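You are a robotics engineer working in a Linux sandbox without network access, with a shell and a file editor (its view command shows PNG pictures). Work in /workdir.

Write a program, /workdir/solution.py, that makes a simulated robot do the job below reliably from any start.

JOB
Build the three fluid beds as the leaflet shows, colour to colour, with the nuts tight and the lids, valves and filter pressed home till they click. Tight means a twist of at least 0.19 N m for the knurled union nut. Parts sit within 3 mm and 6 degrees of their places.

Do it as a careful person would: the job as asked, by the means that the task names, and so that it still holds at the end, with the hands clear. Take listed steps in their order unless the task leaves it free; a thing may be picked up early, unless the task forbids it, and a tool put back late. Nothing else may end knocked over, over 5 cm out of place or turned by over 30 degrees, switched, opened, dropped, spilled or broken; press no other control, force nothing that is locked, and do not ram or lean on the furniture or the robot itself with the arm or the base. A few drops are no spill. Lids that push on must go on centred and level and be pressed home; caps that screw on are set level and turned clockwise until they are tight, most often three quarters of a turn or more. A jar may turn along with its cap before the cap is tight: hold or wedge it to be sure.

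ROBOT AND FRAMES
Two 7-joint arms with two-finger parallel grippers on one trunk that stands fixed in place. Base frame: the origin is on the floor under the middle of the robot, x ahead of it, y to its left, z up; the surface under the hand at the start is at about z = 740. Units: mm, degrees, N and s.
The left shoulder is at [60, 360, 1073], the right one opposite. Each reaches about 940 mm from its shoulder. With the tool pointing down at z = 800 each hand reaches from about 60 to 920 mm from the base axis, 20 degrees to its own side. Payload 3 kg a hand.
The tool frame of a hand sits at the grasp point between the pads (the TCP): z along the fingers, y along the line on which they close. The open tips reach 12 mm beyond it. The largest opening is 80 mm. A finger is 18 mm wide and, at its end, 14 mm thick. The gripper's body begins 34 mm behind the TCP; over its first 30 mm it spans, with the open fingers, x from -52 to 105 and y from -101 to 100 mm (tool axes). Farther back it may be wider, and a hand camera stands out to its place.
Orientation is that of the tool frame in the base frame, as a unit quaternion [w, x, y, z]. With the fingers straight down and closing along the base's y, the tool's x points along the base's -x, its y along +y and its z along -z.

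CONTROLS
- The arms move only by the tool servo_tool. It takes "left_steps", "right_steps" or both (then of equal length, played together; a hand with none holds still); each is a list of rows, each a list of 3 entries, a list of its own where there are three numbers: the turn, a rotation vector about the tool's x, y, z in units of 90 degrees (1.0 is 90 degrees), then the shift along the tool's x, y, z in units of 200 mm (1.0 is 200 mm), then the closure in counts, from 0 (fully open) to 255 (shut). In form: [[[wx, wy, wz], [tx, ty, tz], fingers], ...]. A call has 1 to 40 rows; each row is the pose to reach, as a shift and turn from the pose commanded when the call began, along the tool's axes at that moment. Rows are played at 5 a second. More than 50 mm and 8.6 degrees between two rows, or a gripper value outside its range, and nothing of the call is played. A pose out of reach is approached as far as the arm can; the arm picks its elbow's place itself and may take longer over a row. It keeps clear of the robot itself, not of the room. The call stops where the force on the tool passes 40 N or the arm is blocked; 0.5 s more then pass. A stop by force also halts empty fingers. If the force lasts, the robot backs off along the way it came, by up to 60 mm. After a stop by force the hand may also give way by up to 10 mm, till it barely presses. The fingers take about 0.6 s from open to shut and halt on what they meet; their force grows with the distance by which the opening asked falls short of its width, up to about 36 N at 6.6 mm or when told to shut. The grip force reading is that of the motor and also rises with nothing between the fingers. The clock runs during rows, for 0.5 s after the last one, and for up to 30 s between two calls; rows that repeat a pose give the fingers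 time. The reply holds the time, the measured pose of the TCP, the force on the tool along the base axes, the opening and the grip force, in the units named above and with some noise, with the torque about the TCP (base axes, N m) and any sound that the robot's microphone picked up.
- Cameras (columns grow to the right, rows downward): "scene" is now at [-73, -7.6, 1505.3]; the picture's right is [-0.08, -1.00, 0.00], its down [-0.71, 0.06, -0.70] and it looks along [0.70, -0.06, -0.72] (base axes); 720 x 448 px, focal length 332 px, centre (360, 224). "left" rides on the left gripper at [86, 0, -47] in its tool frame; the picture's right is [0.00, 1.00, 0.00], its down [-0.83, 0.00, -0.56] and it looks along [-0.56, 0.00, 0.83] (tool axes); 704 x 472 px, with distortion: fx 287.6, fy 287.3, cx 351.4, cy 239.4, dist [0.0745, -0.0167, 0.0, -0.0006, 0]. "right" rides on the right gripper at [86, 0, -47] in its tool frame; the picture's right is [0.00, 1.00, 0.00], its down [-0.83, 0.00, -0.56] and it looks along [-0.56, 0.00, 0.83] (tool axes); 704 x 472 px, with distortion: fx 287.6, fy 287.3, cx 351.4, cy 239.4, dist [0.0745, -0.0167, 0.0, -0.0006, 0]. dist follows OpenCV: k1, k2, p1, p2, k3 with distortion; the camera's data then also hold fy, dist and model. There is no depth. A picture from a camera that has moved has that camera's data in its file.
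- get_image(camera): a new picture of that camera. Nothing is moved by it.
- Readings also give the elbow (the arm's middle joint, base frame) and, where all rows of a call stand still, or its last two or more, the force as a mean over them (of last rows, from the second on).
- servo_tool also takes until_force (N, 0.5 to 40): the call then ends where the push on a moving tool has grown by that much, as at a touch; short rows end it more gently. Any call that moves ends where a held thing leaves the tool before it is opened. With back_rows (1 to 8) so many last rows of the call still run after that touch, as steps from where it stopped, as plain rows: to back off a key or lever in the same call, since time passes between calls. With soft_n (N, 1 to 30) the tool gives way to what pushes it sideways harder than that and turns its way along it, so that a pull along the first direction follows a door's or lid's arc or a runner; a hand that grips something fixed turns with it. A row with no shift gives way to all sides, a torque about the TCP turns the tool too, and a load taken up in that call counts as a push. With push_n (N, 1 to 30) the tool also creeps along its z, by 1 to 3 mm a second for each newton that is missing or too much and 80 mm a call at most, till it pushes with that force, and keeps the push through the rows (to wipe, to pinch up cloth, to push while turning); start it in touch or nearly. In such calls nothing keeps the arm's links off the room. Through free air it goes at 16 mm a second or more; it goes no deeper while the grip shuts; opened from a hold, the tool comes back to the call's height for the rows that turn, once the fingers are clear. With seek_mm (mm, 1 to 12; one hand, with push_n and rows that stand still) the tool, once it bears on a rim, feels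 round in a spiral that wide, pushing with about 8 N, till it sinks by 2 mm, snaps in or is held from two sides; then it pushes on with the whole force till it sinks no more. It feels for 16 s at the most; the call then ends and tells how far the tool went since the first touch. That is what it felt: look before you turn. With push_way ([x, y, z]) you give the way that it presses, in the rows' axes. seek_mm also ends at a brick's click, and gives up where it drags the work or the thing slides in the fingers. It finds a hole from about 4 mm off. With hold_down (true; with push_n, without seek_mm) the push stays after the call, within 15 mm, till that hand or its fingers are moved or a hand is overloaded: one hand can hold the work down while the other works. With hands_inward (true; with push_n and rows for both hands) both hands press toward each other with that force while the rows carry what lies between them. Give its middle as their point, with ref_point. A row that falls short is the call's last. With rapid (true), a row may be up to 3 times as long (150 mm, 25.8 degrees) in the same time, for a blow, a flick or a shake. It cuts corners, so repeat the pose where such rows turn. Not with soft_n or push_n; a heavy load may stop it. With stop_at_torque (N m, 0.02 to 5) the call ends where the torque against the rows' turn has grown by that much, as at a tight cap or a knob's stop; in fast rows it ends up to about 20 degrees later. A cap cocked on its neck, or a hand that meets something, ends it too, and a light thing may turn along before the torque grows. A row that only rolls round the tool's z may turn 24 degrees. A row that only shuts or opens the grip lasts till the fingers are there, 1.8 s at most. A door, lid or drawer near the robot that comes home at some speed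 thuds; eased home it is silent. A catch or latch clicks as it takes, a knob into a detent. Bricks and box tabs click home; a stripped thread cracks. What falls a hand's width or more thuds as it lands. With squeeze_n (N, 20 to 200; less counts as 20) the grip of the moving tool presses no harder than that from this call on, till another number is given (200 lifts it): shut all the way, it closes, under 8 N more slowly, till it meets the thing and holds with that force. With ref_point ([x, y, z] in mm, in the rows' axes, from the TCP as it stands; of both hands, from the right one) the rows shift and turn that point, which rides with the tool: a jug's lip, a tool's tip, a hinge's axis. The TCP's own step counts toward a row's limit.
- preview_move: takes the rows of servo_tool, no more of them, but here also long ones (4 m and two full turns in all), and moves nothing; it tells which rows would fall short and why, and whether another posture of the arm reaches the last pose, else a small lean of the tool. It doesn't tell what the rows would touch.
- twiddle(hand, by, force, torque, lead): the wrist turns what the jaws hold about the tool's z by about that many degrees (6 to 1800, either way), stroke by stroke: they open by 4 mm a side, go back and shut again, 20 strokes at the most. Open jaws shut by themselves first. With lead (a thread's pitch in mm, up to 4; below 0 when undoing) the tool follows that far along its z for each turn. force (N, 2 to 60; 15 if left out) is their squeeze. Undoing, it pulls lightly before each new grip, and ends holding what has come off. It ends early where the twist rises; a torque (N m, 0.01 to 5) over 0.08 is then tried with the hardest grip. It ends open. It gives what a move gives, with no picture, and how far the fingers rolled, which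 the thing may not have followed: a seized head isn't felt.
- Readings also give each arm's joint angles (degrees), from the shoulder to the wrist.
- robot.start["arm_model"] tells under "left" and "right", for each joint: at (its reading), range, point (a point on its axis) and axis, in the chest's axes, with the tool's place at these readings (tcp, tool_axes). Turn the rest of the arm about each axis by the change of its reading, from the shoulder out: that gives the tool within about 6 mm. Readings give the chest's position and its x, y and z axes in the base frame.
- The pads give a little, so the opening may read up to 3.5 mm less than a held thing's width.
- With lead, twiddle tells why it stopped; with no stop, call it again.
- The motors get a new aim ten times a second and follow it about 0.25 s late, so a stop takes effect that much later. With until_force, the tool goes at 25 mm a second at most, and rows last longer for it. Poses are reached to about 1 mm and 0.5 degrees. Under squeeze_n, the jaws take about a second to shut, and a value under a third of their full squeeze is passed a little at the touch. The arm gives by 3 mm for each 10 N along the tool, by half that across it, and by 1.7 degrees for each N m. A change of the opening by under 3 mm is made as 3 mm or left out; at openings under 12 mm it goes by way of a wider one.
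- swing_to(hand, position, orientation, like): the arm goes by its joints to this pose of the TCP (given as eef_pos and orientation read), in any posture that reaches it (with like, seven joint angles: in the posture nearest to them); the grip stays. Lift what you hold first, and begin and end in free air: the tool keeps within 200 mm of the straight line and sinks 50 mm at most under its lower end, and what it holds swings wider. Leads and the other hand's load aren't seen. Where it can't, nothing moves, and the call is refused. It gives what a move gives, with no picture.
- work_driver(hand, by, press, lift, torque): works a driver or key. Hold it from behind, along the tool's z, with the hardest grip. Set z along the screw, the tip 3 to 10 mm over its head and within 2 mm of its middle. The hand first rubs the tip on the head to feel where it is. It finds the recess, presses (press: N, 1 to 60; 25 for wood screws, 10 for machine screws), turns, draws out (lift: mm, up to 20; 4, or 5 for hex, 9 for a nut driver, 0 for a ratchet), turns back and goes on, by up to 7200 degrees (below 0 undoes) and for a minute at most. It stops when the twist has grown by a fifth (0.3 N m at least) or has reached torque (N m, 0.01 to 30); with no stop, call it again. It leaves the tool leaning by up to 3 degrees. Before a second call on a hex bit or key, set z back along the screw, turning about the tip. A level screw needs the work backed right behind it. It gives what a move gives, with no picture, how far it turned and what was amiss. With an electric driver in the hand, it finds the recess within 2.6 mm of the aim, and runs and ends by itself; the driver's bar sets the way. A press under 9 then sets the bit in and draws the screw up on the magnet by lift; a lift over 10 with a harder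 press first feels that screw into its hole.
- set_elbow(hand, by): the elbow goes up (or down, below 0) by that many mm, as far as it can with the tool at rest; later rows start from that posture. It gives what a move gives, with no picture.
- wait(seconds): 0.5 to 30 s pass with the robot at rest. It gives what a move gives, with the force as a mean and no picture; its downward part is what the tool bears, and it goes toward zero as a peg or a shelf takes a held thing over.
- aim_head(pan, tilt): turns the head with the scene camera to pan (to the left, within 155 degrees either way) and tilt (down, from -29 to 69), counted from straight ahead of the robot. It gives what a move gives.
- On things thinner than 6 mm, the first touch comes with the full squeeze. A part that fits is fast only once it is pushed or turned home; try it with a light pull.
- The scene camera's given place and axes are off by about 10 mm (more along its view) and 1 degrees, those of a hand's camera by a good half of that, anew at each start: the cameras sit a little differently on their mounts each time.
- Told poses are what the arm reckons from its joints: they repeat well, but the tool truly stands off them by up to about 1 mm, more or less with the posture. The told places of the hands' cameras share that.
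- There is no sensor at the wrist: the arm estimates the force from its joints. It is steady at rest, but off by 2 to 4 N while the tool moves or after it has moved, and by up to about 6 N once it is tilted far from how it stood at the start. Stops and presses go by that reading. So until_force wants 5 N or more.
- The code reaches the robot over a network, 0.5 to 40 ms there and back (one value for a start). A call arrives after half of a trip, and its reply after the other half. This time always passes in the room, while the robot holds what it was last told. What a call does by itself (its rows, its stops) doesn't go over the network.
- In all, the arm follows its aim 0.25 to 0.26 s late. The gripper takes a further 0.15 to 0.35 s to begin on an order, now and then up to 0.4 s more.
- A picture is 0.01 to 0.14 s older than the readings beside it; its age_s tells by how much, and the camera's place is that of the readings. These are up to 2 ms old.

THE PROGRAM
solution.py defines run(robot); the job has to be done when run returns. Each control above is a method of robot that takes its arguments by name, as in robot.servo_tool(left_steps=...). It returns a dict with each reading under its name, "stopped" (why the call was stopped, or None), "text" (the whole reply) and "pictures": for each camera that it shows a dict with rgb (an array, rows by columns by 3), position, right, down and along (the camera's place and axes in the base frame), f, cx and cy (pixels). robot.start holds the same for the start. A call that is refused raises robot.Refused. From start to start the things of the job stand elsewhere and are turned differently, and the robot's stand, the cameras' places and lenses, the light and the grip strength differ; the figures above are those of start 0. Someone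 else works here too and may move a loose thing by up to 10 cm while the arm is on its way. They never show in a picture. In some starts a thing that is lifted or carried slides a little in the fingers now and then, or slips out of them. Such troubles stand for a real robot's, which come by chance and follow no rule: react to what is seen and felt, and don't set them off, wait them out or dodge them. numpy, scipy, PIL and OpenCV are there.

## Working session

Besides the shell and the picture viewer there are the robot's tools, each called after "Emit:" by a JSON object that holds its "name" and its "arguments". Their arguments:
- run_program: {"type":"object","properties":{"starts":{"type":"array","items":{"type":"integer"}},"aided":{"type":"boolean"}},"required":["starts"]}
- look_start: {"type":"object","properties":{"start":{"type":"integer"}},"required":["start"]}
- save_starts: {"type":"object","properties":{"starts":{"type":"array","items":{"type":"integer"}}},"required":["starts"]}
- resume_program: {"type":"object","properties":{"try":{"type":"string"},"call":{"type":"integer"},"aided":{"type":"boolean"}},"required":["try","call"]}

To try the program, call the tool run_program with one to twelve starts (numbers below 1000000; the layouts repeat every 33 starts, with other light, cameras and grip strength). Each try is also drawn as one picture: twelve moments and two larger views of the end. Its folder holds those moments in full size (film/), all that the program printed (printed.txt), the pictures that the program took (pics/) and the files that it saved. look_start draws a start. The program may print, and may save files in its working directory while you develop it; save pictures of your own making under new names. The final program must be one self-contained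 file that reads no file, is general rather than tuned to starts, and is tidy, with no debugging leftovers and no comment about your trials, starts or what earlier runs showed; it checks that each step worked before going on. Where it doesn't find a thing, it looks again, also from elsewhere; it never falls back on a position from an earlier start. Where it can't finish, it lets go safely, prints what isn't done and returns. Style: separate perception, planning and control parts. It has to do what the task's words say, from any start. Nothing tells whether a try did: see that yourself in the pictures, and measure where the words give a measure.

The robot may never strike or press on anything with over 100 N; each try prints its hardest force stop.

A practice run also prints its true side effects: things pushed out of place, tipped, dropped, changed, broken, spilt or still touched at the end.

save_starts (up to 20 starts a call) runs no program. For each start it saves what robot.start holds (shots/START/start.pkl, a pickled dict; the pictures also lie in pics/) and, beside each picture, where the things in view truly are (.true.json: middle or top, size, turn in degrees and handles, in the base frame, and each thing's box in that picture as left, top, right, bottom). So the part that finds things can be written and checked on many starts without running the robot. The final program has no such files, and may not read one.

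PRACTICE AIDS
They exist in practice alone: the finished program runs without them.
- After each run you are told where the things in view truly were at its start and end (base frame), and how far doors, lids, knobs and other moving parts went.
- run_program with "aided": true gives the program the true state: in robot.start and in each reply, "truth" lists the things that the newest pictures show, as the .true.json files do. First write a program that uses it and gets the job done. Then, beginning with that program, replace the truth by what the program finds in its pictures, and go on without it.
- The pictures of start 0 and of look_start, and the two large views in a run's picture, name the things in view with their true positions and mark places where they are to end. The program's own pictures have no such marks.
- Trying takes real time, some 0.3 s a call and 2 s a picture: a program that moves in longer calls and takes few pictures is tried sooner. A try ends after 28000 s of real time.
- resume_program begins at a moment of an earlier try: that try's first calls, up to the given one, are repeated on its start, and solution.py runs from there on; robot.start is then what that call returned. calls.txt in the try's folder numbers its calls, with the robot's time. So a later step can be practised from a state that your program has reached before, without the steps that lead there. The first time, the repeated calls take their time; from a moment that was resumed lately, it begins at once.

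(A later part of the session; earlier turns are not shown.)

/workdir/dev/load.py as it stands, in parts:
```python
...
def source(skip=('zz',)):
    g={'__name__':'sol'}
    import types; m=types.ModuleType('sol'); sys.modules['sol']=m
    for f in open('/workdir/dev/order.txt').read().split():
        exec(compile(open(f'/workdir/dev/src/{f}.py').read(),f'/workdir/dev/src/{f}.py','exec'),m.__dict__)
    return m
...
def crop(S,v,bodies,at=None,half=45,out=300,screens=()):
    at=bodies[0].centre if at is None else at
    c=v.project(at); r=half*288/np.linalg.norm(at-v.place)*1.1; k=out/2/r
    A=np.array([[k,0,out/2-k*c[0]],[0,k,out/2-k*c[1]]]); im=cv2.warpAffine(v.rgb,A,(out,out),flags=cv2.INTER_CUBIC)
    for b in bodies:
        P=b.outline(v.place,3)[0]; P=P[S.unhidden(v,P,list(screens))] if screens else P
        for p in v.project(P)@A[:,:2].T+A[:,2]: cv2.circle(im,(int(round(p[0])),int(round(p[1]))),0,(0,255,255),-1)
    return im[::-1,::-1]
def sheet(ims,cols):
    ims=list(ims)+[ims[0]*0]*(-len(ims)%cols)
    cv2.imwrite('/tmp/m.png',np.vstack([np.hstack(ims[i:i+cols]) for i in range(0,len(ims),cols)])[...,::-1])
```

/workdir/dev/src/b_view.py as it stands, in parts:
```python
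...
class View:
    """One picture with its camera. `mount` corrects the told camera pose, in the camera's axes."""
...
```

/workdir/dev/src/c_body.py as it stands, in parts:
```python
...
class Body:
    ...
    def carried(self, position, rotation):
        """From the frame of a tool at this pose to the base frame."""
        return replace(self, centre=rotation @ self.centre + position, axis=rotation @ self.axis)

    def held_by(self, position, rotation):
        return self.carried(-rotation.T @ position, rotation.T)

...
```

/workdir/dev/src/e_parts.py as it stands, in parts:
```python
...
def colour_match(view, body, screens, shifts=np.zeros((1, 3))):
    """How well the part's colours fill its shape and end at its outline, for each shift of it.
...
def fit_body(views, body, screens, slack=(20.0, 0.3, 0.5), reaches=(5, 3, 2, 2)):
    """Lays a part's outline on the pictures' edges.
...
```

```bash
cd /workdir/dev/src; cat h_arm.py i_job.py zz_debug.py
```

```text
# ======================================================================================
# Control
# ======================================================================================

class Arm:
    """One arm with its jaws and camera."""

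    def __init__(self, robot, side):
        self.robot, self.side = robot, side
        self.reach = Reach(robot.start, side)
        self.mount = np.zeros(6)
        self.clicked = False
        self._take(robot.start)
        self._aim_at_reading()
        self.opening = self.width

    @property
    def pose(self):
        return self.position, self.rotation

    def _take(self, reply):
        w, x, y, z = reply[self.side + "_orientation"]
        self.position = np.array(reply[self.side + "_eef_pos"], float)
        self.rotation = Rotation.from_quat([x, y, z, w]).as_matrix()
        self.force = np.array(reply[self.side + "_contact_force"], float)
        self.joints = np.array(reply[self.side + "_joint angles"], float)
        self.width = float(reply[self.side + "_width"])
        self.clicked |= bool(re.search(r"heard:.*(snap|click)", reply["text"]))

    def _aim_at_reading(self):
        self.aim, self.aim_rotation = self.position.copy(), self.rotation.copy()

    def _play(self, rows, **options):
        """Plays rows of (position, rotation, opening) in one call; gives why it stopped, or None."""
        steps = [[(Rotation.from_matrix(self.aim_rotation.T @ rotation).as_rotvec() / (np.pi / 2)).tolist(),
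                  (self.aim_rotation.T @ (position - self.aim) / 200).tolist(),
                  int(np.clip(round(255 * (1 - opening / 80)), 0, 255))] for position, rotation, opening in rows]
        reply = self.robot.servo_tool(**{self.side + "_steps": steps}, **options)
        self._take(reply)
        self.aim, self.aim_rotation, self.opening = rows[-1]
        stopped = reply["stopped"] or ("out of reach" if "out of reach" in reply["text"] else None)
        if stopped or np.linalg.norm(self.position - self.aim) > 3 + 0.6 * np.linalg.norm(self.force):
            self._aim_at_reading()
        return stopped

    def follow(self, waypoints, pace=35.0, rest=0, **options):
        """Goes straight from waypoint to waypoint, `pace` mm a row; gives why it stopped, or None."""
        poses = [(self.aim, self.aim_rotation)]
        for waypoint in waypoints:
            poses += self.reach.between(poses[-1], waypoint, pace, 8.0)
        rows = [(*pose, self.opening) for pose in poses[1:] + poses[-1:] * rest]
        while rows:
            count = 1
            while count < min(40, len(rows)) and np.trace(self.aim_rotation.T @ rows[count][1]) > -0.9:
                count += 1
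            stopped = self._play(rows[:count], **options)
            if stopped:
                return stopped
            rows = rows[count:]
        return None

    def travel(self, waypoints, **options):
        """A move that is expected to meet nothing."""
        stopped = self.follow(waypoints, **options)
        if stopped:
            raise Trouble(f"the {self.side} arm was stopped: {stopped}")

    def shift(self, by, **options):
        self.travel([(self.aim + by, self.aim_rotation)], **options)

    def settle(self, position, rotation, tolerance=0.25, pace=12.0):
        """Goes to a pose and corrects what the arm's friction leaves over."""
        gain = 1.0
        for _ in range(5):
            error = position - self.position
            twist = Rotation.from_matrix(rotation @ self.rotation.T).as_rotvec()
            if np.abs(error).max() < tolerance and np.degrees(np.linalg.norm(twist)) < 2 * tolerance:
                return
            self.travel([(self.aim + gain * error, Rotation.from_rotvec(gain * twist).as_matrix() @ self.aim_rotation)],
                        pace=pace, rest=2)
            gain = 0.7

    def lower(self, z, pace=3.0, force=7.0):
        """Goes straight down to z or to a touch; tells how far above z it ended."""
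        goal = self.aim + (z - self.position[2]) * UP
        self.follow([(goal, self.aim_rotation)], pace=pace, rest=1, until_force=force)
        return self.position[2] - z

    def press(self, force):
        """Bears down harder and harder, till something clicks or the force is reached."""
        for _ in range(12):
            if self.clicked or self.force[2] > force:
                break
            if self.follow([(self.aim - np.clip((force - self.force[2]) / 3, 1.5, 4) * UP, self.aim_rotation)], 2.0, 1):
                break
        self.relax()

    def relax(self):
        """Takes the push off without moving the tool much."""
        self.follow([(at_height(self.aim, max(self.aim[2], self.position[2])), self.aim_rotation)], pace=5.0)

    def jaws(self, opening, **options):
        if abs(opening - self.opening) > 0.5:
            self._play([(self.aim, self.aim_rotation, min(opening, 80.0))] * 2, **options)

    def stroke(self, back, forth, opening, torque):
        """Lets go, goes back along one arc, grips and turns along the other; tells whether the twist stopped it."""
        here = (self.aim, self.aim_rotation)
        stopped = self._play([(*pose, opening) for pose in [here, here] + back + back[-1:]] + [(*back[-1], 0)] * 2)
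        if stopped:
            raise Trouble(f"the {self.side} arm was stopped: {stopped}")
        return self._play([(*pose, 0) for pose in forth], stop_at_torque=torque)

    def take_posture(self, position, rotation):
        """Goes by the joints to a nearby pose in free air, and has the elbow well placed there."""
        x, y, z, w = Rotation.from_matrix(rotation).as_quat().tolist()
        try:
            self._take(self.robot.swing_to(hand=self.side, position=position.tolist(), orientation=[w, x, y, z],
                                           like=self.reach.posture(position, rotation)[0].tolist()))
        except self.robot.Refused:
            return
        self._aim_at_reading()

    def look(self):
        picture = self.robot.get_image(camera=self.side)["pictures"][self.side]
        return View(picture, self.mount, (*self.pose, self.width))
# ======================================================================================
# The job
# ======================================================================================

# Views of the manifold for a camera's calibration: yaw, lean, distance.
CALIBRATION_VIEWS = [(0, -20, 260), (35, -15, 200), (0, 15, 210), (-45, -15, 190), (-95, 0, 230), (-135, 0, 230)]
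# Where each camera looks to cover its half of the table, in the manifold's frame.
SURVEY_SPOTS = {"left": [(-170, 60), (30, 60), (170, 60), (170, 310), (10, 310), (-170, 310)],
                "right": [(-170, -160), (30, -160), (170, -160), (170, -400), (10, -400), (-170, -400)]}
# Sideways tries, in mm, when a part meets the rim of its seat.
FEELERS = [np.zeros(3)] + [radius * direction(azimuth) for radius, azimuth in
                           [(0.8, 0), (0.8, 180), (0.8, 90), (0.8, 270), (1.6, 0), (1.6, 180), (1.3, 45), (1.3, 135),
                            (1.3, 225), (1.3, 315), (2.4, 0), (2.4, 180), (1.6, 90), (1.6, 270)]]
SNAP_KINDS, SNAP_FORCE = ("lid", "valve", "filter"), 32.0
TIGHT_TORQUE = 0.5
ATTEMPTS = 7


class Job:
    def __init__(self, robot):
        self.robot = robot
        self.arms = {side: Arm(robot, side) for side in ("left", "right")}
        self.arm = None
        self.held = None
        self.bench = self.planner = None
        self.tight = []

    # ---------------------------------------------------------------- getting about

    def park(self, arm):
        home = np.array([400.0, 440.0 * arm.reach.sign, 1050.0])
        arm.follow([(at_height(arm.aim, max(arm.aim[2], 930.0)), arm.aim_rotation)])
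        arm.follow([(np.minimum(arm.aim, [620.0, np.inf, np.inf]), arm.aim_rotation), (home, TOOL_DOWN)], pace=48.0)
        arm.take_posture(home, TOOL_DOWN)

    def use(self, side):
        if self.arm not in (None, self.arms[side]):
            self.park(self.arm)
        self.arm = self.arms[side]
        return self.arm

    def go(self, position, rotation):
        arm = self.arm
        arm.travel(self.planner.route(arm.side, arm.pose, (position, rotation), arm.width, self.held),
                   pace=25.0 if self.held else 40.0, rest=1)

    def look_down(self, side, target, distance=190.0, yaw=0.0, slanting=False):
        self.use(side)
        self.go(*self.planner.overlook(side, target, distance, yaw, slanting))
        return self.arm.look()

    # ---------------------------------------------------------------- finding things

    def survey(self):
        for arm in self.arms.values():
            self.park(arm)
        rough = self.find_manifold()
        frames, views = {}, []
        for side in ("right", "left"):
            frames[side], close_views = self.calibrate_hand(self.use(side), rough)
            views += close_views
            for x, y in SURVEY_SPOTS[side]:
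                views.append(self.look_from_high(frames[side].to_base([x, y, -PLATE_HEIGHT]), 300, 0, -20))
        seats = plan_seats(collar_colours(close_views, frames["left"]))
        self.bench = Bench(frames, seats, views)
        self.planner = Planner(self.bench, {side: arm.reach for side, arm in self.arms.items()})
        self.find_missing()

    def find_manifold(self):
        for pan, tilt in ((0, 47), (-20, 42), (20, 52)):
            self.robot.aim_head(pan=pan, tilt=tilt)
            frame = spot_manifold(View(self.robot.get_image(camera="scene")["pictures"]["scene"]))
            if frame:
                return frame
        raise Trouble("the manifold is not to be seen")

    def look_from_high(self, target, distance, yaw, lean):
        poses = [view_pose(target, distance, yaw, lean + more) for more in range(0, 55, 5)]
        self.arm.follow([next((pose for pose in poses if self.arm.reach.allows(*pose, 8)), poses[-1])], rest=2)
        return self.arm.look()

    def calibrate_hand(self, arm, frame):
        views, holes = [], []
        for spin in (0, -15, 15):
            for yaw, lean, distance in CALIBRATION_VIEWS:
                view = self.look_from_high(frame.to_base([-35, -20, 0]), distance,
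                                           frame.yaw + arm.reach.sign * (yaw + spin), lean)
                pixels = find_holes(view, frame, *((30, 2) if views else (60, 8)))
                if pixels is not None:
                    frame = frame if views else frame_from_holes(view, pixels, frame.origin[2])
                    views, holes = views + [view], holes + [pixels]
            if len(views) >= 4:
                fitted, mount, quality = calibrate(views, holes, frame)
                if quality > 0.65:
                    arm.mount = mount
                    return fitted, views
                views, holes = [], []
        raise Trouble(f"the {arm.side} camera can't make out the manifold")

    def find_missing(self, near=None):
        """Looks for parts that aren't accounted for: round one place first, then all over the table."""
        bench = self.bench
        looks = [(self.arm.side, near, distance, yaw) for distance, yaw in ((260, 0), (300, -90 * self.arm.reach.sign))
                 if near is not None]
        looks += [(side, bench.frames[side].to_base([x + shift, y, 0]), 280, yaw * self.arms[side].reach.sign)
                  for shift, yaw in ((-40, -60), (20, -150))
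                  for side in sorted(self.arms, key=lambda side: side != self.arm.side) for x, y in SURVEY_SPOTS[side]]
        views = []
        for side, target, distance, yaw in looks:
            if not bench.missing():
                return
            try:
                views = views[-3:] + [self.look_down(side, at_height(target, TABLE_Z), distance, yaw)]
            except Trouble:
                continue
            bench.search(views, side)
        if bench.missing():
            raise Trouble("can't find: " + ", ".join(" ".join(name).strip() for name in bench.missing()))

    # ---------------------------------------------------------------- picking and putting down

    def take(self, part, plan):
        """Picks a part up. `plan(sides)` gives the grasp, anew after each closer look."""
        grasp = plan(self.arms)
        arm = self.use(grasp.side)
        arm.jaws(80)
        views = [self.look_down(arm.side, part.centre, yaw=tool_yaw(grasp.rotation), slanting=part.kind == "tube")]
        self.bench.clutter.carve(views)
        for closer in (True, False):
            self.bench.measure(part, views, arm.side)
            grasp = plan([arm.side], grasp.rotation)
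            if grasp is None:
                raise Trouble(f"the {part} can't be taken as planned")
            if closer or not np.allclose(grasp.rotation, arm.rotation, atol=0.1):
                self.go(at_height(grasp.position, max(part.top + 32, grasp.position[2] + 45)), grasp.rotation)
            arm.jaws(grasp.opening)
            if closer:
                views.append(arm.look())
        self.grip(part, grasp)

    def grip(self, part, grasp):
        arm = self.arm
        arm.settle(at_height(grasp.position, arm.position[2]), grasp.rotation, tolerance=0.7)
        if arm.lower(grasp.position[2], pace=5.0) > 2.5:
            arm.shift(30 * UP)
            raise Trouble(f"the fingers met something beside the {part}")
        arm.relax()
        arm.settle(at_height(grasp.position, max(arm.position[2] - 0.5, grasp.position[2])), grasp.rotation, 0.5)
        self.bench.loose.remove(part)
        arm.jaws(RING_GRIP if part.kind == "ring" else 0, squeeze_n=200 if part.kind in SNAP_KINDS else 24)
        if abs(arm.width - grasp.width + 1) > 4.5:
            arm.jaws(grasp.opening)
            arm.shift(30 * UP)
            raise Trouble(f"the fingers missed the {part}")
        self.held = centred(part.held_by(*arm.pose))
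        arm.shift(30 * UP, pace=12.0)

    def put_down(self, elevation):
        arm = self.arm
        position, rotation = self.planner.put_down_pose(self.held, elevation, arm.side, arm.position)
        self.go(position + 22 * UP, rotation)
        arm.lower(position[2] + 0.3)
        arm.relax()
        self.bench.loose.append(self.held.carried(*arm.pose).resting_on(self.bench.manifold(arm.side).table))
        self.let_go(self.bench.loose[-1].top)

    def let_go(self, top):
        arm = self.arm
        arm.jaws(arm.width + 10)
        self.held = None
        arm.shift(max(top + 22 - arm.position[2], 15) * UP, pace=12.0)

    def set_aside(self, part, depth=0):
        """Moves a part to where it is easy to take, or else a part that is in its way."""
        if self.planner.moving_grasp(part, self.arms):
            self.take(part, partial(self.planner.moving_grasp, part))
            return self.put_down(resting_elevation(part))
        blocker = self.planner.blocker(part)
        if blocker is None or depth > 2:
            raise Trouble(f"no hand can get at the {part}")
        return self.set_aside(blocker, depth + 1)

    def fetch(self, seat):
        """Gets a part for this seat into a hand, held so that it can be fitted."""
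        for _ in range(6):
            parts = [part for part in self.bench.loose if (part.kind, part.colour) == (seat.kind, seat.colour)]
            part = max(parts, key=lambda part: part.centre[1])
            if self.planner.fitting_grasp(part, seat, self.arms):
                return self.take(part, partial(self.planner.fitting_grasp, part, seat))
            self.set_aside(part)
        raise Trouble(f"the {seat} can't be got hold of in the right way")

    # ---------------------------------------------------------------- fitting

    def line_up(self, seat):
        """Holds the part over its seat and measures both; gives the tool's pose for a height of the part."""
        arm, bench = self.arm, self.bench
        frame = bench.frames[arm.side]
        yaw = self.planner.fitting_yaw(self.held, seat, arm.side)
        self.go(*holding_pose(self.held, frame.to_base(at_height(seat.centre, HEIGHTS[seat.kind][1] + 16)), yaw))
        arm.shift(0 * UP, rest=1)
        view = arm.look()
        part = find_held(view, self.held.carried(*arm.pose), arm.rotation)
        if part is None:
            self.held = None
            raise Trouble(f"the {seat} is not in the fingers")
        self.held = part.held_by(*arm.pose)
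        frame = refit_frame(view, frame, bench.fitted, [part], frame.to_base(seat.centre))
        return lambda height: holding_pose(self.held, frame.to_base(at_height(seat.centre, height)), yaw)

    def insert(self, seat):
        arm, pose_at = self.arm, self.line_up(seat)
        home, mouth = HEIGHTS[seat.kind]
        depth = mouth - RELEASE_HEIGHT.get(seat.kind, home)
        above, rotation = pose_at(mouth + 3)
        arm.clicked = False
        for feeler in FEELERS:
            arm.settle(above + feeler, rotation)
            arm.lower(above[2] - 3 - depth - (0 if seat.kind in RELEASE_HEIGHT else 3), pace=4.0 if depth > 20 else 2.0)
            if above[2] - 3 - arm.position[2] > max(0.5 * depth, depth - 6):
                break
            arm.shift((above[2] - arm.aim[2]) * UP, pace=8.0)
        else:
            raise Trouble(f"the {seat} doesn't go into its seat")
        if seat.kind in SNAP_KINDS:
            arm.press(SNAP_FORCE)
        arm.relax()
        self.let_go(max(self.held.carried(*arm.pose).top, above[2] - 15))

    def fit(self, seat):
        self.fetch(seat)
        self.insert(seat)
        self.bench.fitted.append(replace(seat, centre=seat.centre + NUT_TRAVEL * UP * (seat.kind == "nut")))
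        self.check(self.bench.fitted[-1])

    def check(self, body):
        self.look_down(self.arm.side, self.bench.frames[self.arm.side].to_base(body.centre), 150,
                       slanting=body.kind not in ("disc", "ring"))

    def tighten(self, nut):
        for _ in range(6):
            plan = self.planner.nut_strokes(nut, self.bench.loose)
            if plan.first - plan.last > 10:
                break
            self.set_aside(self.planner.nut_blocker(nut))
        arm, middle = self.use(plan.side), (plan.first + plan.last) / 2
        position, rotation = plan.pose(middle)
        arm.jaws(68, squeeze_n=200)
        self.go(position + 130 * UP, tool_rotation(middle, 25))
        arm.take_posture(position + 130 * UP, rotation)
        arm.settle(position + 70 * UP, rotation, 0.5, 20.0)
        if arm.lower(position[2], pace=5.0) > 3:
            raise Trouble("the hand met something beside a nut")
        yaw, turned, stops = middle, 0.0, 0
        try:
            while stops < 3 or turned < 360 * NUT_TRAVEL / NUT_PITCH:
                if turned > 2.2 * 360 * NUT_TRAVEL / NUT_PITCH:
                    raise Trouble("a nut doesn't come tight")
                drift = arm.aim - arm.position
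                back, forth = ([(p + drift, r) for p, r in plan.arc(*ends)] for ends in ((yaw, plan.first), (plan.first, plan.last)))
                stops = stops + 1 if arm.stroke(back, forth, 66, TIGHT_TORQUE) else 0
                yaw = middle + wrap(tool_yaw(arm.rotation) - middle)
                turned += max(plan.first - yaw, 5)
        finally:
            arm.jaws(68)
            arm.follow(plan.arc(yaw, middle) + [(position + 90 * UP, rotation)], pace=15.0)
        nut.centre = at_height(nut.centre, HEIGHTS["nut"][0])
        self.tight.append(nut)
        self.check(nut)

    def make_room(self):
        for _ in self.bench.seats:
            part = self.planner.hemmed_in()
            if part:
                self.set_aside(part)

    # ---------------------------------------------------------------- the whole

    def persist(self, step, *arguments):
        """Does a step; after a mishap it empties the hand, finds what was lost and tries again."""
        for remaining in range(ATTEMPTS - 1, -1, -1):
            try:
                if self.held:
                    self.put_down(resting_elevation(self.held.carried(*self.arm.pose)))
                self.find_missing(self.arm.position)
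                return step(*arguments)
            except Trouble as trouble:
                print(f"Trying again: {trouble}." if remaining else f"Giving up: {trouble}.")
                if self.arm.width < 6:
                    self.held = None
                if not remaining:
                    raise

    def build(self):
        self.survey()
        for kind in HEIGHTS:
            self.build_step(kind)

    def build_step(self, kind):
        if kind == "tube":
            self.persist(self.make_room)
        for seat in self.bench.open_seats():
            if seat.kind == kind:
                self.persist(self.fit, seat)
        for nut in self.bench.fitted:
            if nut.kind == "nut" and nut not in self.tight:
                self.persist(self.tighten, nut)


def run(robot):
    job = Job(robot)
    job.build()
    job.park(job.arm)


# ---- dev only: logging, records, checkpoints
import pickle as _pk, time as _tm, traceback as _tb, copy as _cp
np.set_printoptions(precision=1, suppress=True, linewidth=200)
_NAME={'disc':'porous disc','ring':'sealing ring','tube':'powder tube','nut':'knurled union nut','lid':'dust lid','valve':'needle valve','filter':'air filter'}
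class _D: n=0; log=None; truth=[]; recs=[]; depth=0; job=None; clock=0; tag=''
def _L(*a): print(f'{_D.n:4d} {_D.clock:6.0f}',' '*_D.depth,*a,file=_D.log,flush=True)
class _Rob:
    def __init__(s,r): s.r=r; s.start=r.start; s.Refused=r.Refused
    def __getattr__(s,name):
        def f(**kw):
            _D.n+=1
            try: out=getattr(s.r,name)(**kw)
            except s.r.Refused as e: _L('REFUSED',name,e); raise
            _D.clock=out.get('clock',_D.clock)
            if name=='get_image': _D.truth=out.get('truth') or []; _D.pic=out['pictures'][kw['camera']]
            else:
                sd='left' if 'left_steps' in kw else 'right' if 'right_steps' in kw else kw.get('hand')
                if sd:
                    ex=[l for l in out['text'].split('\n') if 'heard' in l or 'reach' in l]
                    _L('  .',name[:5],sd[0],len(kw.get(sd+'_steps',[])),*[k[:7] for k in kw if k in('until_force','stop_at_torque')],np.array(out[sd+'_eef_pos']),'F',np.array(out[sd+'_contact_force']),'Mz',out[sd+'_moment'][2],'w',out[sd+'_width'],'q',np.array(out[sd+'_joint angles']).round().astype(int),'STOP '+out['stopped'] if out['stopped'] else '',*[e[-150:] for e in ex])
            return out
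        return f
def _true(b):
    c=[t for t in _D.truth if t['name']==_NAME[b.kind]]
    if not c: return ''
    t=min(c,key=lambda t:np.linalg.norm(b.centre-t['centre'])); return f"true {t['centre']} tilt {t.get('tilt')} err {b.centre-t['centre']}"
def _show(x): return f'{x} {x.centre} t{x.tilt:.0f} h{heading(x.axis):.0f}' if isinstance(x,Body) else str(x) if isinstance(x,(str,np.ndarray,float,int)) else ''
def _wrap(cls,name,after=None):
    f=getattr(cls,name)
    def g(self,*a,**k):
        _L(name,*map(_show,a)); _D.depth+=1; old=_D.tag
        if name!='look_down': _D.tag=name
        try:
            r=f(self,*a,**k)
            if after: after(self,r,*a)
            return r
        except Trouble as e:
            if not getattr(e,'seen',0): _L('TROUBLE',e); e.seen=1
            raise
        finally: _D.depth-=1; _D.tag=old
    setattr(cls,name,g)
def _state(j): return dict(n=_D.n,bench=j.bench,tight=j.tight,side=j.arm.side,arms={s:{k:v for k,v in a.__dict__.items() if k!='robot'} for s,a in j.arms.items()})
def _ckpt(j,*a):
    f=j.bench.clutter.field; j.bench.clutter.field=None
    _pk.dump(_plain(_state(j)),open(f'ck{_D.n}.pkl','wb')); j.bench.clutter.field=f; _L('CKPT',len(j.bench.fitted),len(j.tight))
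def _plain(x,memo=None):
    memo={} if memo is None else memo
    if isinstance(x,(Body,Frame,Block,Bench,Clutter,Map,Reach)):
        if id(x) not in memo: memo[id(x)]={'__c':type(x).__name__,**{k:_plain(v,memo) for k,v in x.__dict__.items()}}
        return memo[id(x)]
    if isinstance(x,dict): return {k:_plain(v,memo) for k,v in x.items()}
    if isinstance(x,list): return [_plain(v,memo) for v in x]
    return x
def _rich(x,memo=None):
    memo={} if memo is None else memo
    if isinstance(x,dict) and '__c' in x:
        if id(x) not in memo: o=memo[id(x)]=object.__new__(globals()[x['__c']]); o.__dict__.update({k:_rich(v,memo) for k,v in x.items() if k!='__c'})
        return memo[id(x)]
    if isinstance(x,dict): return {k:_rich(v,memo) for k,v in x.items()}
    if isinstance(x,list): return [_rich(v,memo) for v in x]
    return x
_look=Arm.look
def _look2(self):
    v=_look(self); j=_D.job; b=j.bench
    r=_plain(dict(n=_D.n,tag=_D.tag,side=self.side,pic={**_D.pic,'rgb':cv2.imencode('.png',v.rgb)[1]},mount=self.mount,tool=v.tool,truth=_D.truth,held=j.held,frame=b and b.frames[self.side],fitted=b and b.fitted,loose=b and b.loose))
    _pk.dump(r,open(f'v{_D.n:04d}.pkl','wb')); _L('  look',_D.tag); return v
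Arm.look=_look2
for _n in 'survey find_missing take put_down set_aside fit insert check tighten tamp'.split():
    if hasattr(Job,_n): _wrap(Job,_n)
_wrap(Job,'persist',_ckpt)
_wrap(Job,'grip',lambda j,r,p,g:_L('held',_show(j.held),'yaw',round(tool_yaw(g.rotation)),'lean',round(np.degrees(np.arcsin(-g.rotation[2,0]))),'open',round(g.opening)))
_wrap(Job,'line_up',lambda j,r,s:_L('lined',_show(j.held),_true(j.held.carried(*j.arm.pose)),'aim',j.held.carried(*r(s.centre[2])).centre,'nominal',j.bench.frames[j.arm.side].to_base(s.centre)))
_wrap(Bench,'measure',lambda b,r,p,*a:_L('->',_show(p),_true(p)))
_run=run; _init=Job.__init__
def _init2(self,robot): _D.job=self; _init(self,robot)
Job.__init__=_init2
def run(robot):
    _D.log=open('log.txt','w'); t0=_tm.time(); c0=_tm.process_time(); rob=_Rob(robot)
    try:
        if _RESUME:
            st=_rich(_pk.load(open(_RESUME,'rb'))); _D.n=st['n']
            def init(j,robot):
                _D.job=j; j.robot=robot; j.arms={}
                for s,d in st['arms'].items(): a=j.arms[s]=object.__new__(Arm); a.__dict__.update(d); a.robot=robot
                j.arm=j.arms[st['side']]; j.held=None; j.bench=st['bench']; j.tight=st['tight']; j.bench.clutter.carve([])
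                j.planner=Planner(j.bench,{s:a.reach for s,a in j.arms.items()})
            Job.__init__=init; Job.survey=lambda j:None
        if _UNTIL:
            bs=Job.build_step; ks=list(HEIGHTS)
            def step(j,kind):
                if ks.index(kind)>ks.index(_UNTIL): raise SystemError('until')
                bs(j,kind)
            Job.build_step=step
        _run(rob)
    except Exception: _L(_tb.format_exc()); print(_tb.format_exc()[-500:])
    finally: print('real',round(_tm.time()-t0),'cpu',round(_tm.process_time()-c0))
```

```bash
cd /workdir; mkdir -p dev/bak && cp -r dev/src dev/bak/src_ctx3; cat dev/load.py; ls runs/014_start6 | head -80; ls runs/015_start6 | head -60; du -sh runs; df -h /workdir | tail -1; free -g
```

```text
import pickle, glob, sys, time, numpy as np, cv2
np.set_printoptions(precision=2,suppress=True,linewidth=170)
def source(skip=('zz',)):
    g={'__name__':'sol'}
    import types; m=types.ModuleType('sol'); sys.modules['sol']=m
    for f in open('/workdir/dev/order.txt').read().split():
        exec(compile(open(f'/workdir/dev/src/{f}.py').read(),f'/workdir/dev/src/{f}.py','exec'),m.__dict__)
    return m
def rec(n):
    return pickle.load(open(glob.glob(f'/workdir/runs/01[2-4]_start{n}/rec.pkl')[0],'rb'))
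def views(S,R):
    cal={r['side']:r for r in R if r['tag']=='calib'}
    V=[S.View(r['pic'],cal[r['side']]['mount'],r['tool']) for r in R if r['tag'] in('cal','survey')]
    fr=S.Frame((cal['left']['frame'][0]+cal['right']['frame'][0])/2,(cal['left']['frame'][1]+cal['right']['frame'][1])/2)
    T={}
    for r in R:
        for t in r.get('truth') or []: T[(t['name'],tuple(np.round(np.array(t['centre'])/4)))]=t
    return V,fr,list(T.values())
def crop(S,v,bodies,at=None,half=45,out=300,screens=()):
    at=bodies[0].centre if at is None else at
    c=v.project(at); r=half*288/np.linalg.norm(at-v.place)*1.1; k=out/2/r
    A=np.array([[k,0,out/2-k*c[0]],[0,k,out/2-k*c[1]]]); im=cv2.warpAffine(v.rgb,A,(out,out),flags=cv2.INTER_CUBIC)
    for b in bodies:
        P=b.outline(v.place,3)[0]; P=P[S.unhidden(v,P,list(screens))] if screens else P
        for p in v.project(P)@A[:,:2].T+A[:,2]: cv2.circle(im,(int(round(p[0])),int(round(p[1]))),0,(0,255,255),-1)
    return im[::-1,::-1]
def sheet(ims,cols):
    ims=list(ims)+[ims[0]*0]*(-len(ims)%cols)
    cv2.imwrite('/tmp/m.png',np.vstack([np.hstack(ims[i:i+cols]) for i in range(0,len(ims),cols)])[...,::-1])
calls.txt
ck107.pkl
ck133.pkl
ck154.pkl
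ck179.pkl
ck206.pkl
ck83.pkl
film
film.png
log.txt
pics
printed.txt
solution.py
v0010.pkl
v0012.pkl
v0014.pkl
v0016.pkl
v0018.pkl
v0020.pkl
v0022.pkl
v0024.pkl
v0026.pkl
v0028.pkl
v0030.pkl
v0032.pkl
v0037.pkl
v0039.pkl
v0041.pkl
v0043.pkl
v0045.pkl
v0047.pkl
v0049.pkl
v0051.pkl
v0053.pkl
v0055.pkl
v0057.pkl
v0059.pkl
v0062.pkl
v0065.pkl
v0074.pkl
v0083.pkl
v0086.pkl
v0089.pkl
v0098.pkl
v0107.pkl
v0110.pkl
v0113.pkl
v0122.pkl
v0133.pkl
v0136.pkl
v0139.pkl
v0147.pkl
v0154.pkl
v0157.pkl
v0160.pkl
v0169.pkl
v0179.pkl
v0182.pkl
v0185.pkl
v0195.pkl
v0206.pkl
v0212.pkl
v0214.pkl
v0216.pkl
v0218.pkl
v0220.pkl
v0222.pkl
v0225.pkl
v0227.pkl
v0229.pkl
v0231.pkl
v0233.pkl
v0235.pkl
v0238.pkl
v0240.pkl
v0242.pkl
v0244.pkl
v0246.pkl
v0248.pkl
v0251.pkl
calls.txt
ck206.pkl
ck233.pkl
ck257.pkl
ck279.pkl
ck303.pkl
ck327.pkl
ck355.pkl
film
film.png
log.txt
pics
printed.txt
solution.py
v0211.pkl
v0214.pkl
v0222.pkl
v0233.pkl
v0236.pkl
v0239.pkl
v0246.pkl
v0257.pkl
v0260.pkl
v0263.pkl
v0271.pkl
v0279.pkl
v0282.pkl
v0285.pkl
v0292.pkl
v0303.pkl
v0306.pkl
v0309.pkl
v0316.pkl
v0327.pkl
v0330.pkl
v0333.pkl
v0344.pkl
v0355.pkl
757M	runs
/dev/vda        252G  2.4G   79G   3% /
               total        used        free      shared  buff/cache   available
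Mem:               3           0           3           0           0           3
Swap:              0           0           0
```

View /workdir/start0/pics/000_scene.png

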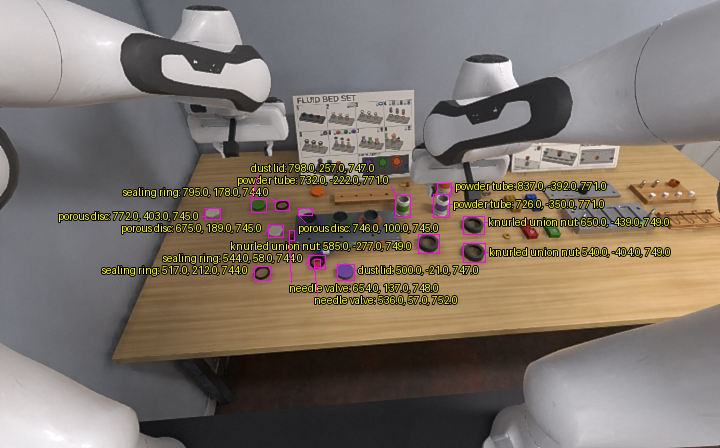

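```bash
cd /workdir/dev; cat >> load.py <<'EOF'
def rich(S,x,memo=None):
    memo={} if memo is None else memo
    if isinstance(x,dict) and '__c' in x:
        if id(x) not in memo: o=memo[id(x)]=object.__new__(getattr(S,x['__c'])); o.__dict__.update({k:rich(S,v,memo) for k,v in x.items() if k!='__c'})
        return memo[id(x)]
    if isinstance(x,dict): return {k:rich(S,v,memo) for k,v in x.items()}
    if isinstance(x,list): return [rich(S,v,memo) for v in x]
    return x
def shots(S,pat,*tags):
    for f in sorted(glob.glob(f'/workdir/runs/{pat}/v*.pkl')):
        r=rich(S,pickle.load(open(f,'rb')))
        if tags and r['tag'] not in tags: continue
        r['pic']['rgb']=cv2.imdecode(r['pic']['rgb'],1); r['view']=S.View(r['pic'],r['mount'],r['tool']); r['file']=f[14:]
        yield r
NAME={'disc':'porous disc','ring':'sealing ring','tube':'powder tube','nut':'knurled union nut','lid':'dust lid','valve':'needle valve','filter':'air filter'}
def true_of(r,b):
    c=[t for t in r['truth'] if t['name']==NAME[b.kind]]
    return min(c,key=lambda t:np.linalg.norm(b.centre-t['centre'])) if c else None
EOF
cat > t_show.py <<'EOF'
from load import *
S=source(); ims=[]
for r in shots(S,sys.argv[1],*sys.argv[2].split(',')):
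    print(r['file'],r['held'],r['fitted'] and r['fitted'][-1])
    ims.append(cv2.resize(r['view'].rgb[::-1,::-1],None,fx=.66,fy=.66,interpolation=cv2.INTER_AREA))
a=int(sys.argv[3]) if len(sys.argv)>3 else 0
sheet(ims[a:a+12],3)
EOF
rm -f /tmp/m.png; python t_show.py '01[45]_start6' line_up; grep -E "lined|held" ../runs/01[45]_start6/log.txt | cut -c1-230
```

```text
014_start6/v0074.pkl disc []
014_start6/v0098.pkl disc disc
014_start6/v0122.pkl disc disc
014_start6/v0147.pkl ring disc
014_start6/v0169.pkl ring ring
014_start6/v0195.pkl ring ring
015_start6/v0222.pkl purple tube ring
015_start6/v0246.pkl green tube purple tube
015_start6/v0271.pkl orange tube green tube
015_start6/v0292.pkl nut orange tube
015_start6/v0316.pkl nut nut
015_start6/v0344.pkl nut nut
../runs/014_start6/log.txt:  71     99      held disc [ 0.3  0.  12.9] t180 h-180 yaw -15 lean 0 open 57
../runs/014_start6/log.txt:  74    104      lined disc [ 0.3  0.  12.9] t180 h180 true [627.0, 131.0, 813.0] tilt 0 err [ 0.6 -1.  -0.7] aim [627.9 130.1 776.2] nominal [627.5 129.9 776.2]
../runs/014_start6/log.txt:  95    131      held disc [ 0.4 -0.  12.1] t180 h-180 yaw -15 lean 0 open 57
../runs/014_start6/log.txt:  98    136      lined disc [ 0.4  0.  12.1] t180 h-180 true [627.0, 36.0, 813.0] tilt 0 err [ 0.4 -0.6 -0.9] aim [627.6  34.8 776.3] nominal [627.5  34.9 776.2]
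../runs/014_start6/log.txt: 119    163      held disc [-0.1  0.  12.8] t180 h180 yaw -15 lean 0 open 57
../runs/014_start6/log.txt: 122    166      lined disc [-0.1 -0.  12.8] t180 h-180 true [627.0, -58.0, 813.0] tilt 0 err [ 0.7 -0.7 -0.6] aim [627.5 -60.1 776.3] nominal [627.5 -60.1 776.2]
../runs/014_start6/log.txt: 144    198      held ring [-0.1 -0.  12.8] t180 h-0 yaw -30 lean 0 open 57
../runs/014_start6/log.txt: 147    203      lined ring [-0.1 -0.  12.8] t180 h-0 true [627.0, 131.0, 813.0] tilt 0 err [ 0.8 -0.7 -1.4] aim [627.6 129.9 785.3] nominal [627.5 129.9 785.2]
../runs/014_start6/log.txt: 166    230      held ring [ 0.1 -0.  12.6] t180 h180 yaw -30 lean 0 open 57
../runs/014_start6/log.txt: 169    235      lined ring [ 0.1  0.  12.6] t180 h180 true [627.0, 36.0, 813.0] tilt 0 err [ 1.  -0.8 -1.7] aim [627.6  34.8 785.3] nominal [627.5  34.9 785.2]
../runs/014_start6/log.txt: 192    265      held ring [ 0.4 -0.  12.3] t180 h0 yaw -60 lean 0 open 57
../runs/014_start6/log.txt: 195    270      lined ring [ 0.4  0.  12.3] t180 h-0 true [628.0, -59.0, 812.0] tilt 0 err [-0.2 -0.4 -0.5] aim [627.5 -59.9 785.4] nominal [627.5 -60.1 785.2]
../runs/015_start6/log.txt: 219    334      held purple tube [-0.1 -0.  20.7] t180 h-180 yaw 30 lean 0 open 52
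../runs/015_start6/log.txt: 222    340      lined purple tube [-0.1 -0.  20.7] t180 h180 true [626.0, 133.0, 839.0] tilt 0 err [-0.7 -0.2  0.3] aim [626.2 131.  820.1] nominal [626.4 130.9 820. ]
../runs/015_start6/log.txt: 243    367      held green tube [ 0.1  0.  21.2] t180 h-0 yaw 30 lean 0 open 52
../runs/015_start6/log.txt: 246    372      lined green tube [ 0.1 -0.  21.2] t180 h-0 true [626.0, 36.0, 838.0] tilt 0 err [0.  0.3 0.4] aim [626.3  35.9 820.1] nominal [626.3  35.9 820. ]
../runs/015_start6/log.txt: 268    400      held orange tube [-0.  0. 21.] t180 h-180 yaw 60 lean 0 open 52
../runs/015_start6/log.txt: 271    403      lined orange tube [-0. -0. 21.] t180 h-180 true [626.0, -59.0, 839.0] tilt 0 err [ 0.3  0.4 -0.4] aim [626.4 -59.1 820.1] nominal [626.2 -59.1 820. ]
../runs/015_start6/log.txt: 289    427      held nut [ 0.2  0.  14.9] t180 h-180 yaw 60 lean 0 open 71
../runs/015_start6/log.txt: 292    432      lined nut [ 0.2  0.  14.9] t180 h180 true [626.0, 130.0, 877.0] tilt 0 err [ 0.6  0.9 -0.6] aim [626.5 130.8 791.6] nominal [626.4 130.9 791.7]
../runs/015_start6/log.txt: 313    463      held nut [-0.3  0.  14.1] t180 h180 yaw 15 lean 0 open 71
../runs/015_start6/log.txt: 316    469      lined nut [-0.3  0.  14.1] t180 h-180 true [626.0, 36.0, 877.0] tilt 0 err [ 0.   0.1 -0.5] aim [626.6  36.1 791.9] nominal [626.3  35.9 791.7]
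../runs/015_start6/log.txt: 341    504      held nut [-0.3 -0.  14.1] t180 h0 yaw 15 lean 0 open 71
../runs/015_start6/log.txt: 344    510      lined nut [-0.3  0.  14.1] t180 h0 true [626.0, -60.0, 877.0] tilt 1 err [-0.6 -0.3 -1.1] aim [626.2 -58.9 792. ] nominal [626.2 -59.1 791.7]
../runs/015_start6/log.txt: 395    666      . servo r 8 stop_at [598.  153.8 796.6] F [-11.4  -0.7   1.6] Mz -0.36 w 37.8 q [ 89  80 -57  72  10  54  96] STOP stopped in row 8 (right hand): the held thing left the tool; the comman
../runs/015_start6/log.txt: 512   1081      . servo r 8 stop_at [594.2 153.7 796. ] F [-11.5   2.3  -1. ] Mz -0.1 w 27.6 q [ 91  81 -59  75  13  51  94] STOP stopped in row 8 (right hand): the held thing left the tool; the command
../runs/015_start6/log.txt: 626   1479      . servo r 8 stop_at [594.7 153.7 796.2] F [-11.5   1.4   2.1] Mz -0.05 w 28.5 q [ 88  77 -54  74   4  51  98] STOP stopped in row 8 (right hand): the held thing left the tool; the comman
../runs/015_start6/log.txt: 890   2444      . servo r 8 stop_at [593.9 154.2 796. ] F [-4.   1.  -2.4] Mz 0.08 w 26.1 q [ 90  80 -58  74  11  52  95] STOP stopped in row 8 (right hand): the held thing left the tool; the commanded 
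```

View /tmp/m.png

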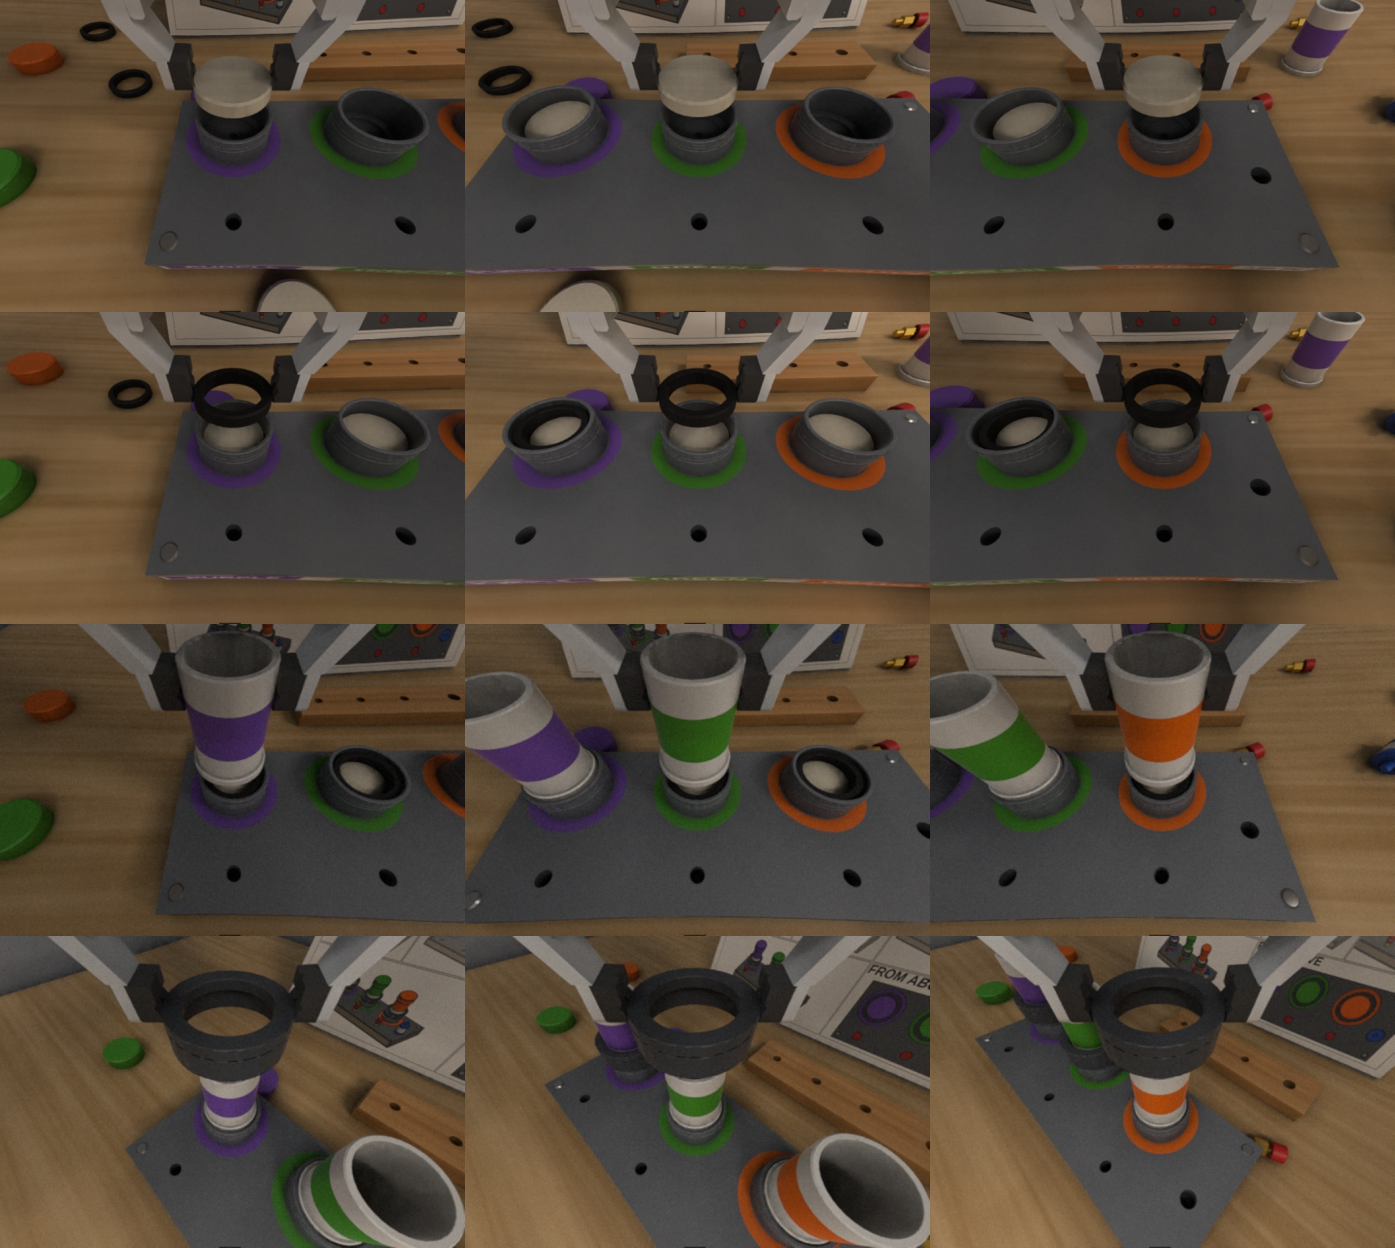

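```bash
cd /workdir/dev; cat > t_held.py <<'EOF'
from load import *
S=source(); ims=[]
for r in shots(S,sys.argv[1],'line_up'):
    v=r['view']; p,R,w=r['tool']; b=r['held'].carried(p,R)
    f,sh=S.fit_body([v],b,[],(10,10,10),(8,5,3,2,2))
    h=f.held_by(p,R); m=S.colour_match(v,f,[])
    print(r['file'],str(b).ljust(12),'d',h.centre-r['held'].centre,'ax',np.degrees(h.axis-r['held'].axis),'share %.2f'%sh,m,'w',w)
    ims.append(crop(S,v,[f],half=42,out=400))
sheet(ims[:12],4)
EOF
rm -f /tmp/m.png; python t_held.py '01[45]_start6'
```

```text
014_start6/v0074.pkl disc         d [-1.28  0.85 -0.51] ax [-1.98 -0.06  0.04] share 0.84 (array([0.95]), 0.9097472924187726) w 43.2
014_start6/v0098.pkl disc         d [-1.05  0.61 -0.85] ax [-2.22 -0.07  0.05] share 0.88 (array([0.97]), 0.8981818181818182) w 43.2
014_start6/v0122.pkl disc         d [-5.06  0.86  2.58] ax [2.82 1.59 0.07] share 0.64 (array([0.92]), 0.9262435677530018) w 43.2
014_start6/v0147.pkl ring         d [-5.01  1.07  1.85] ax [0.03 0.62 0.  ] share 0.68 (array([0.72]), 0.9038961038961039) w 44.1
014_start6/v0169.pkl ring         d [-6.    0.92  2.55] ax [0.82 1.06 0.01] share 0.76 (array([0.75]), 0.9190600522193212) w 44.1
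014_start6/v0195.pkl ring         d [-4.75  0.72  1.96] ax [-0.75  0.36  0.  ] share 0.64 (array([0.7]), 0.9037974683544304) w 44.1
015_start6/v0222.pkl purple tube  d [ 1.44  1.03 -0.16] ax [0.17 0.29 0.  ] share 0.65 (array([0.76]), 0.887378640776699) w 39.9
015_start6/v0246.pkl green tube   d [1.06 0.9  0.09] ax [0.63 0.13 0.01] share 0.61 (array([0.78]), 0.8888888888888888) w 39.9
015_start6/v0271.pkl orange tube  d [ 1.37  0.9  -0.37] ax [0.93 0.07 0.01] share 0.67 (array([0.83]), 0.8830409356725146) w 39.6
015_start6/v0292.pkl nut          d [ 0.7   0.69 -0.29] ax [ 0.74 -0.02  0.  ] share 0.64 (array([0.95]), 0.9180887372013652) w 57.9
015_start6/v0316.pkl nut          d [-0.64  0.56 -0.25] ax [ 0.63 -0.21  0.  ] share 0.66 (array([0.81]), 0.9202037351443124) w 57.9
015_start6/v0344.pkl nut          d [-0.79  0.84  0.08] ax [ 0.98 -0.26  0.01] share 0.64 (array([0.75]), 0.9262435677530018) w 58.5
```

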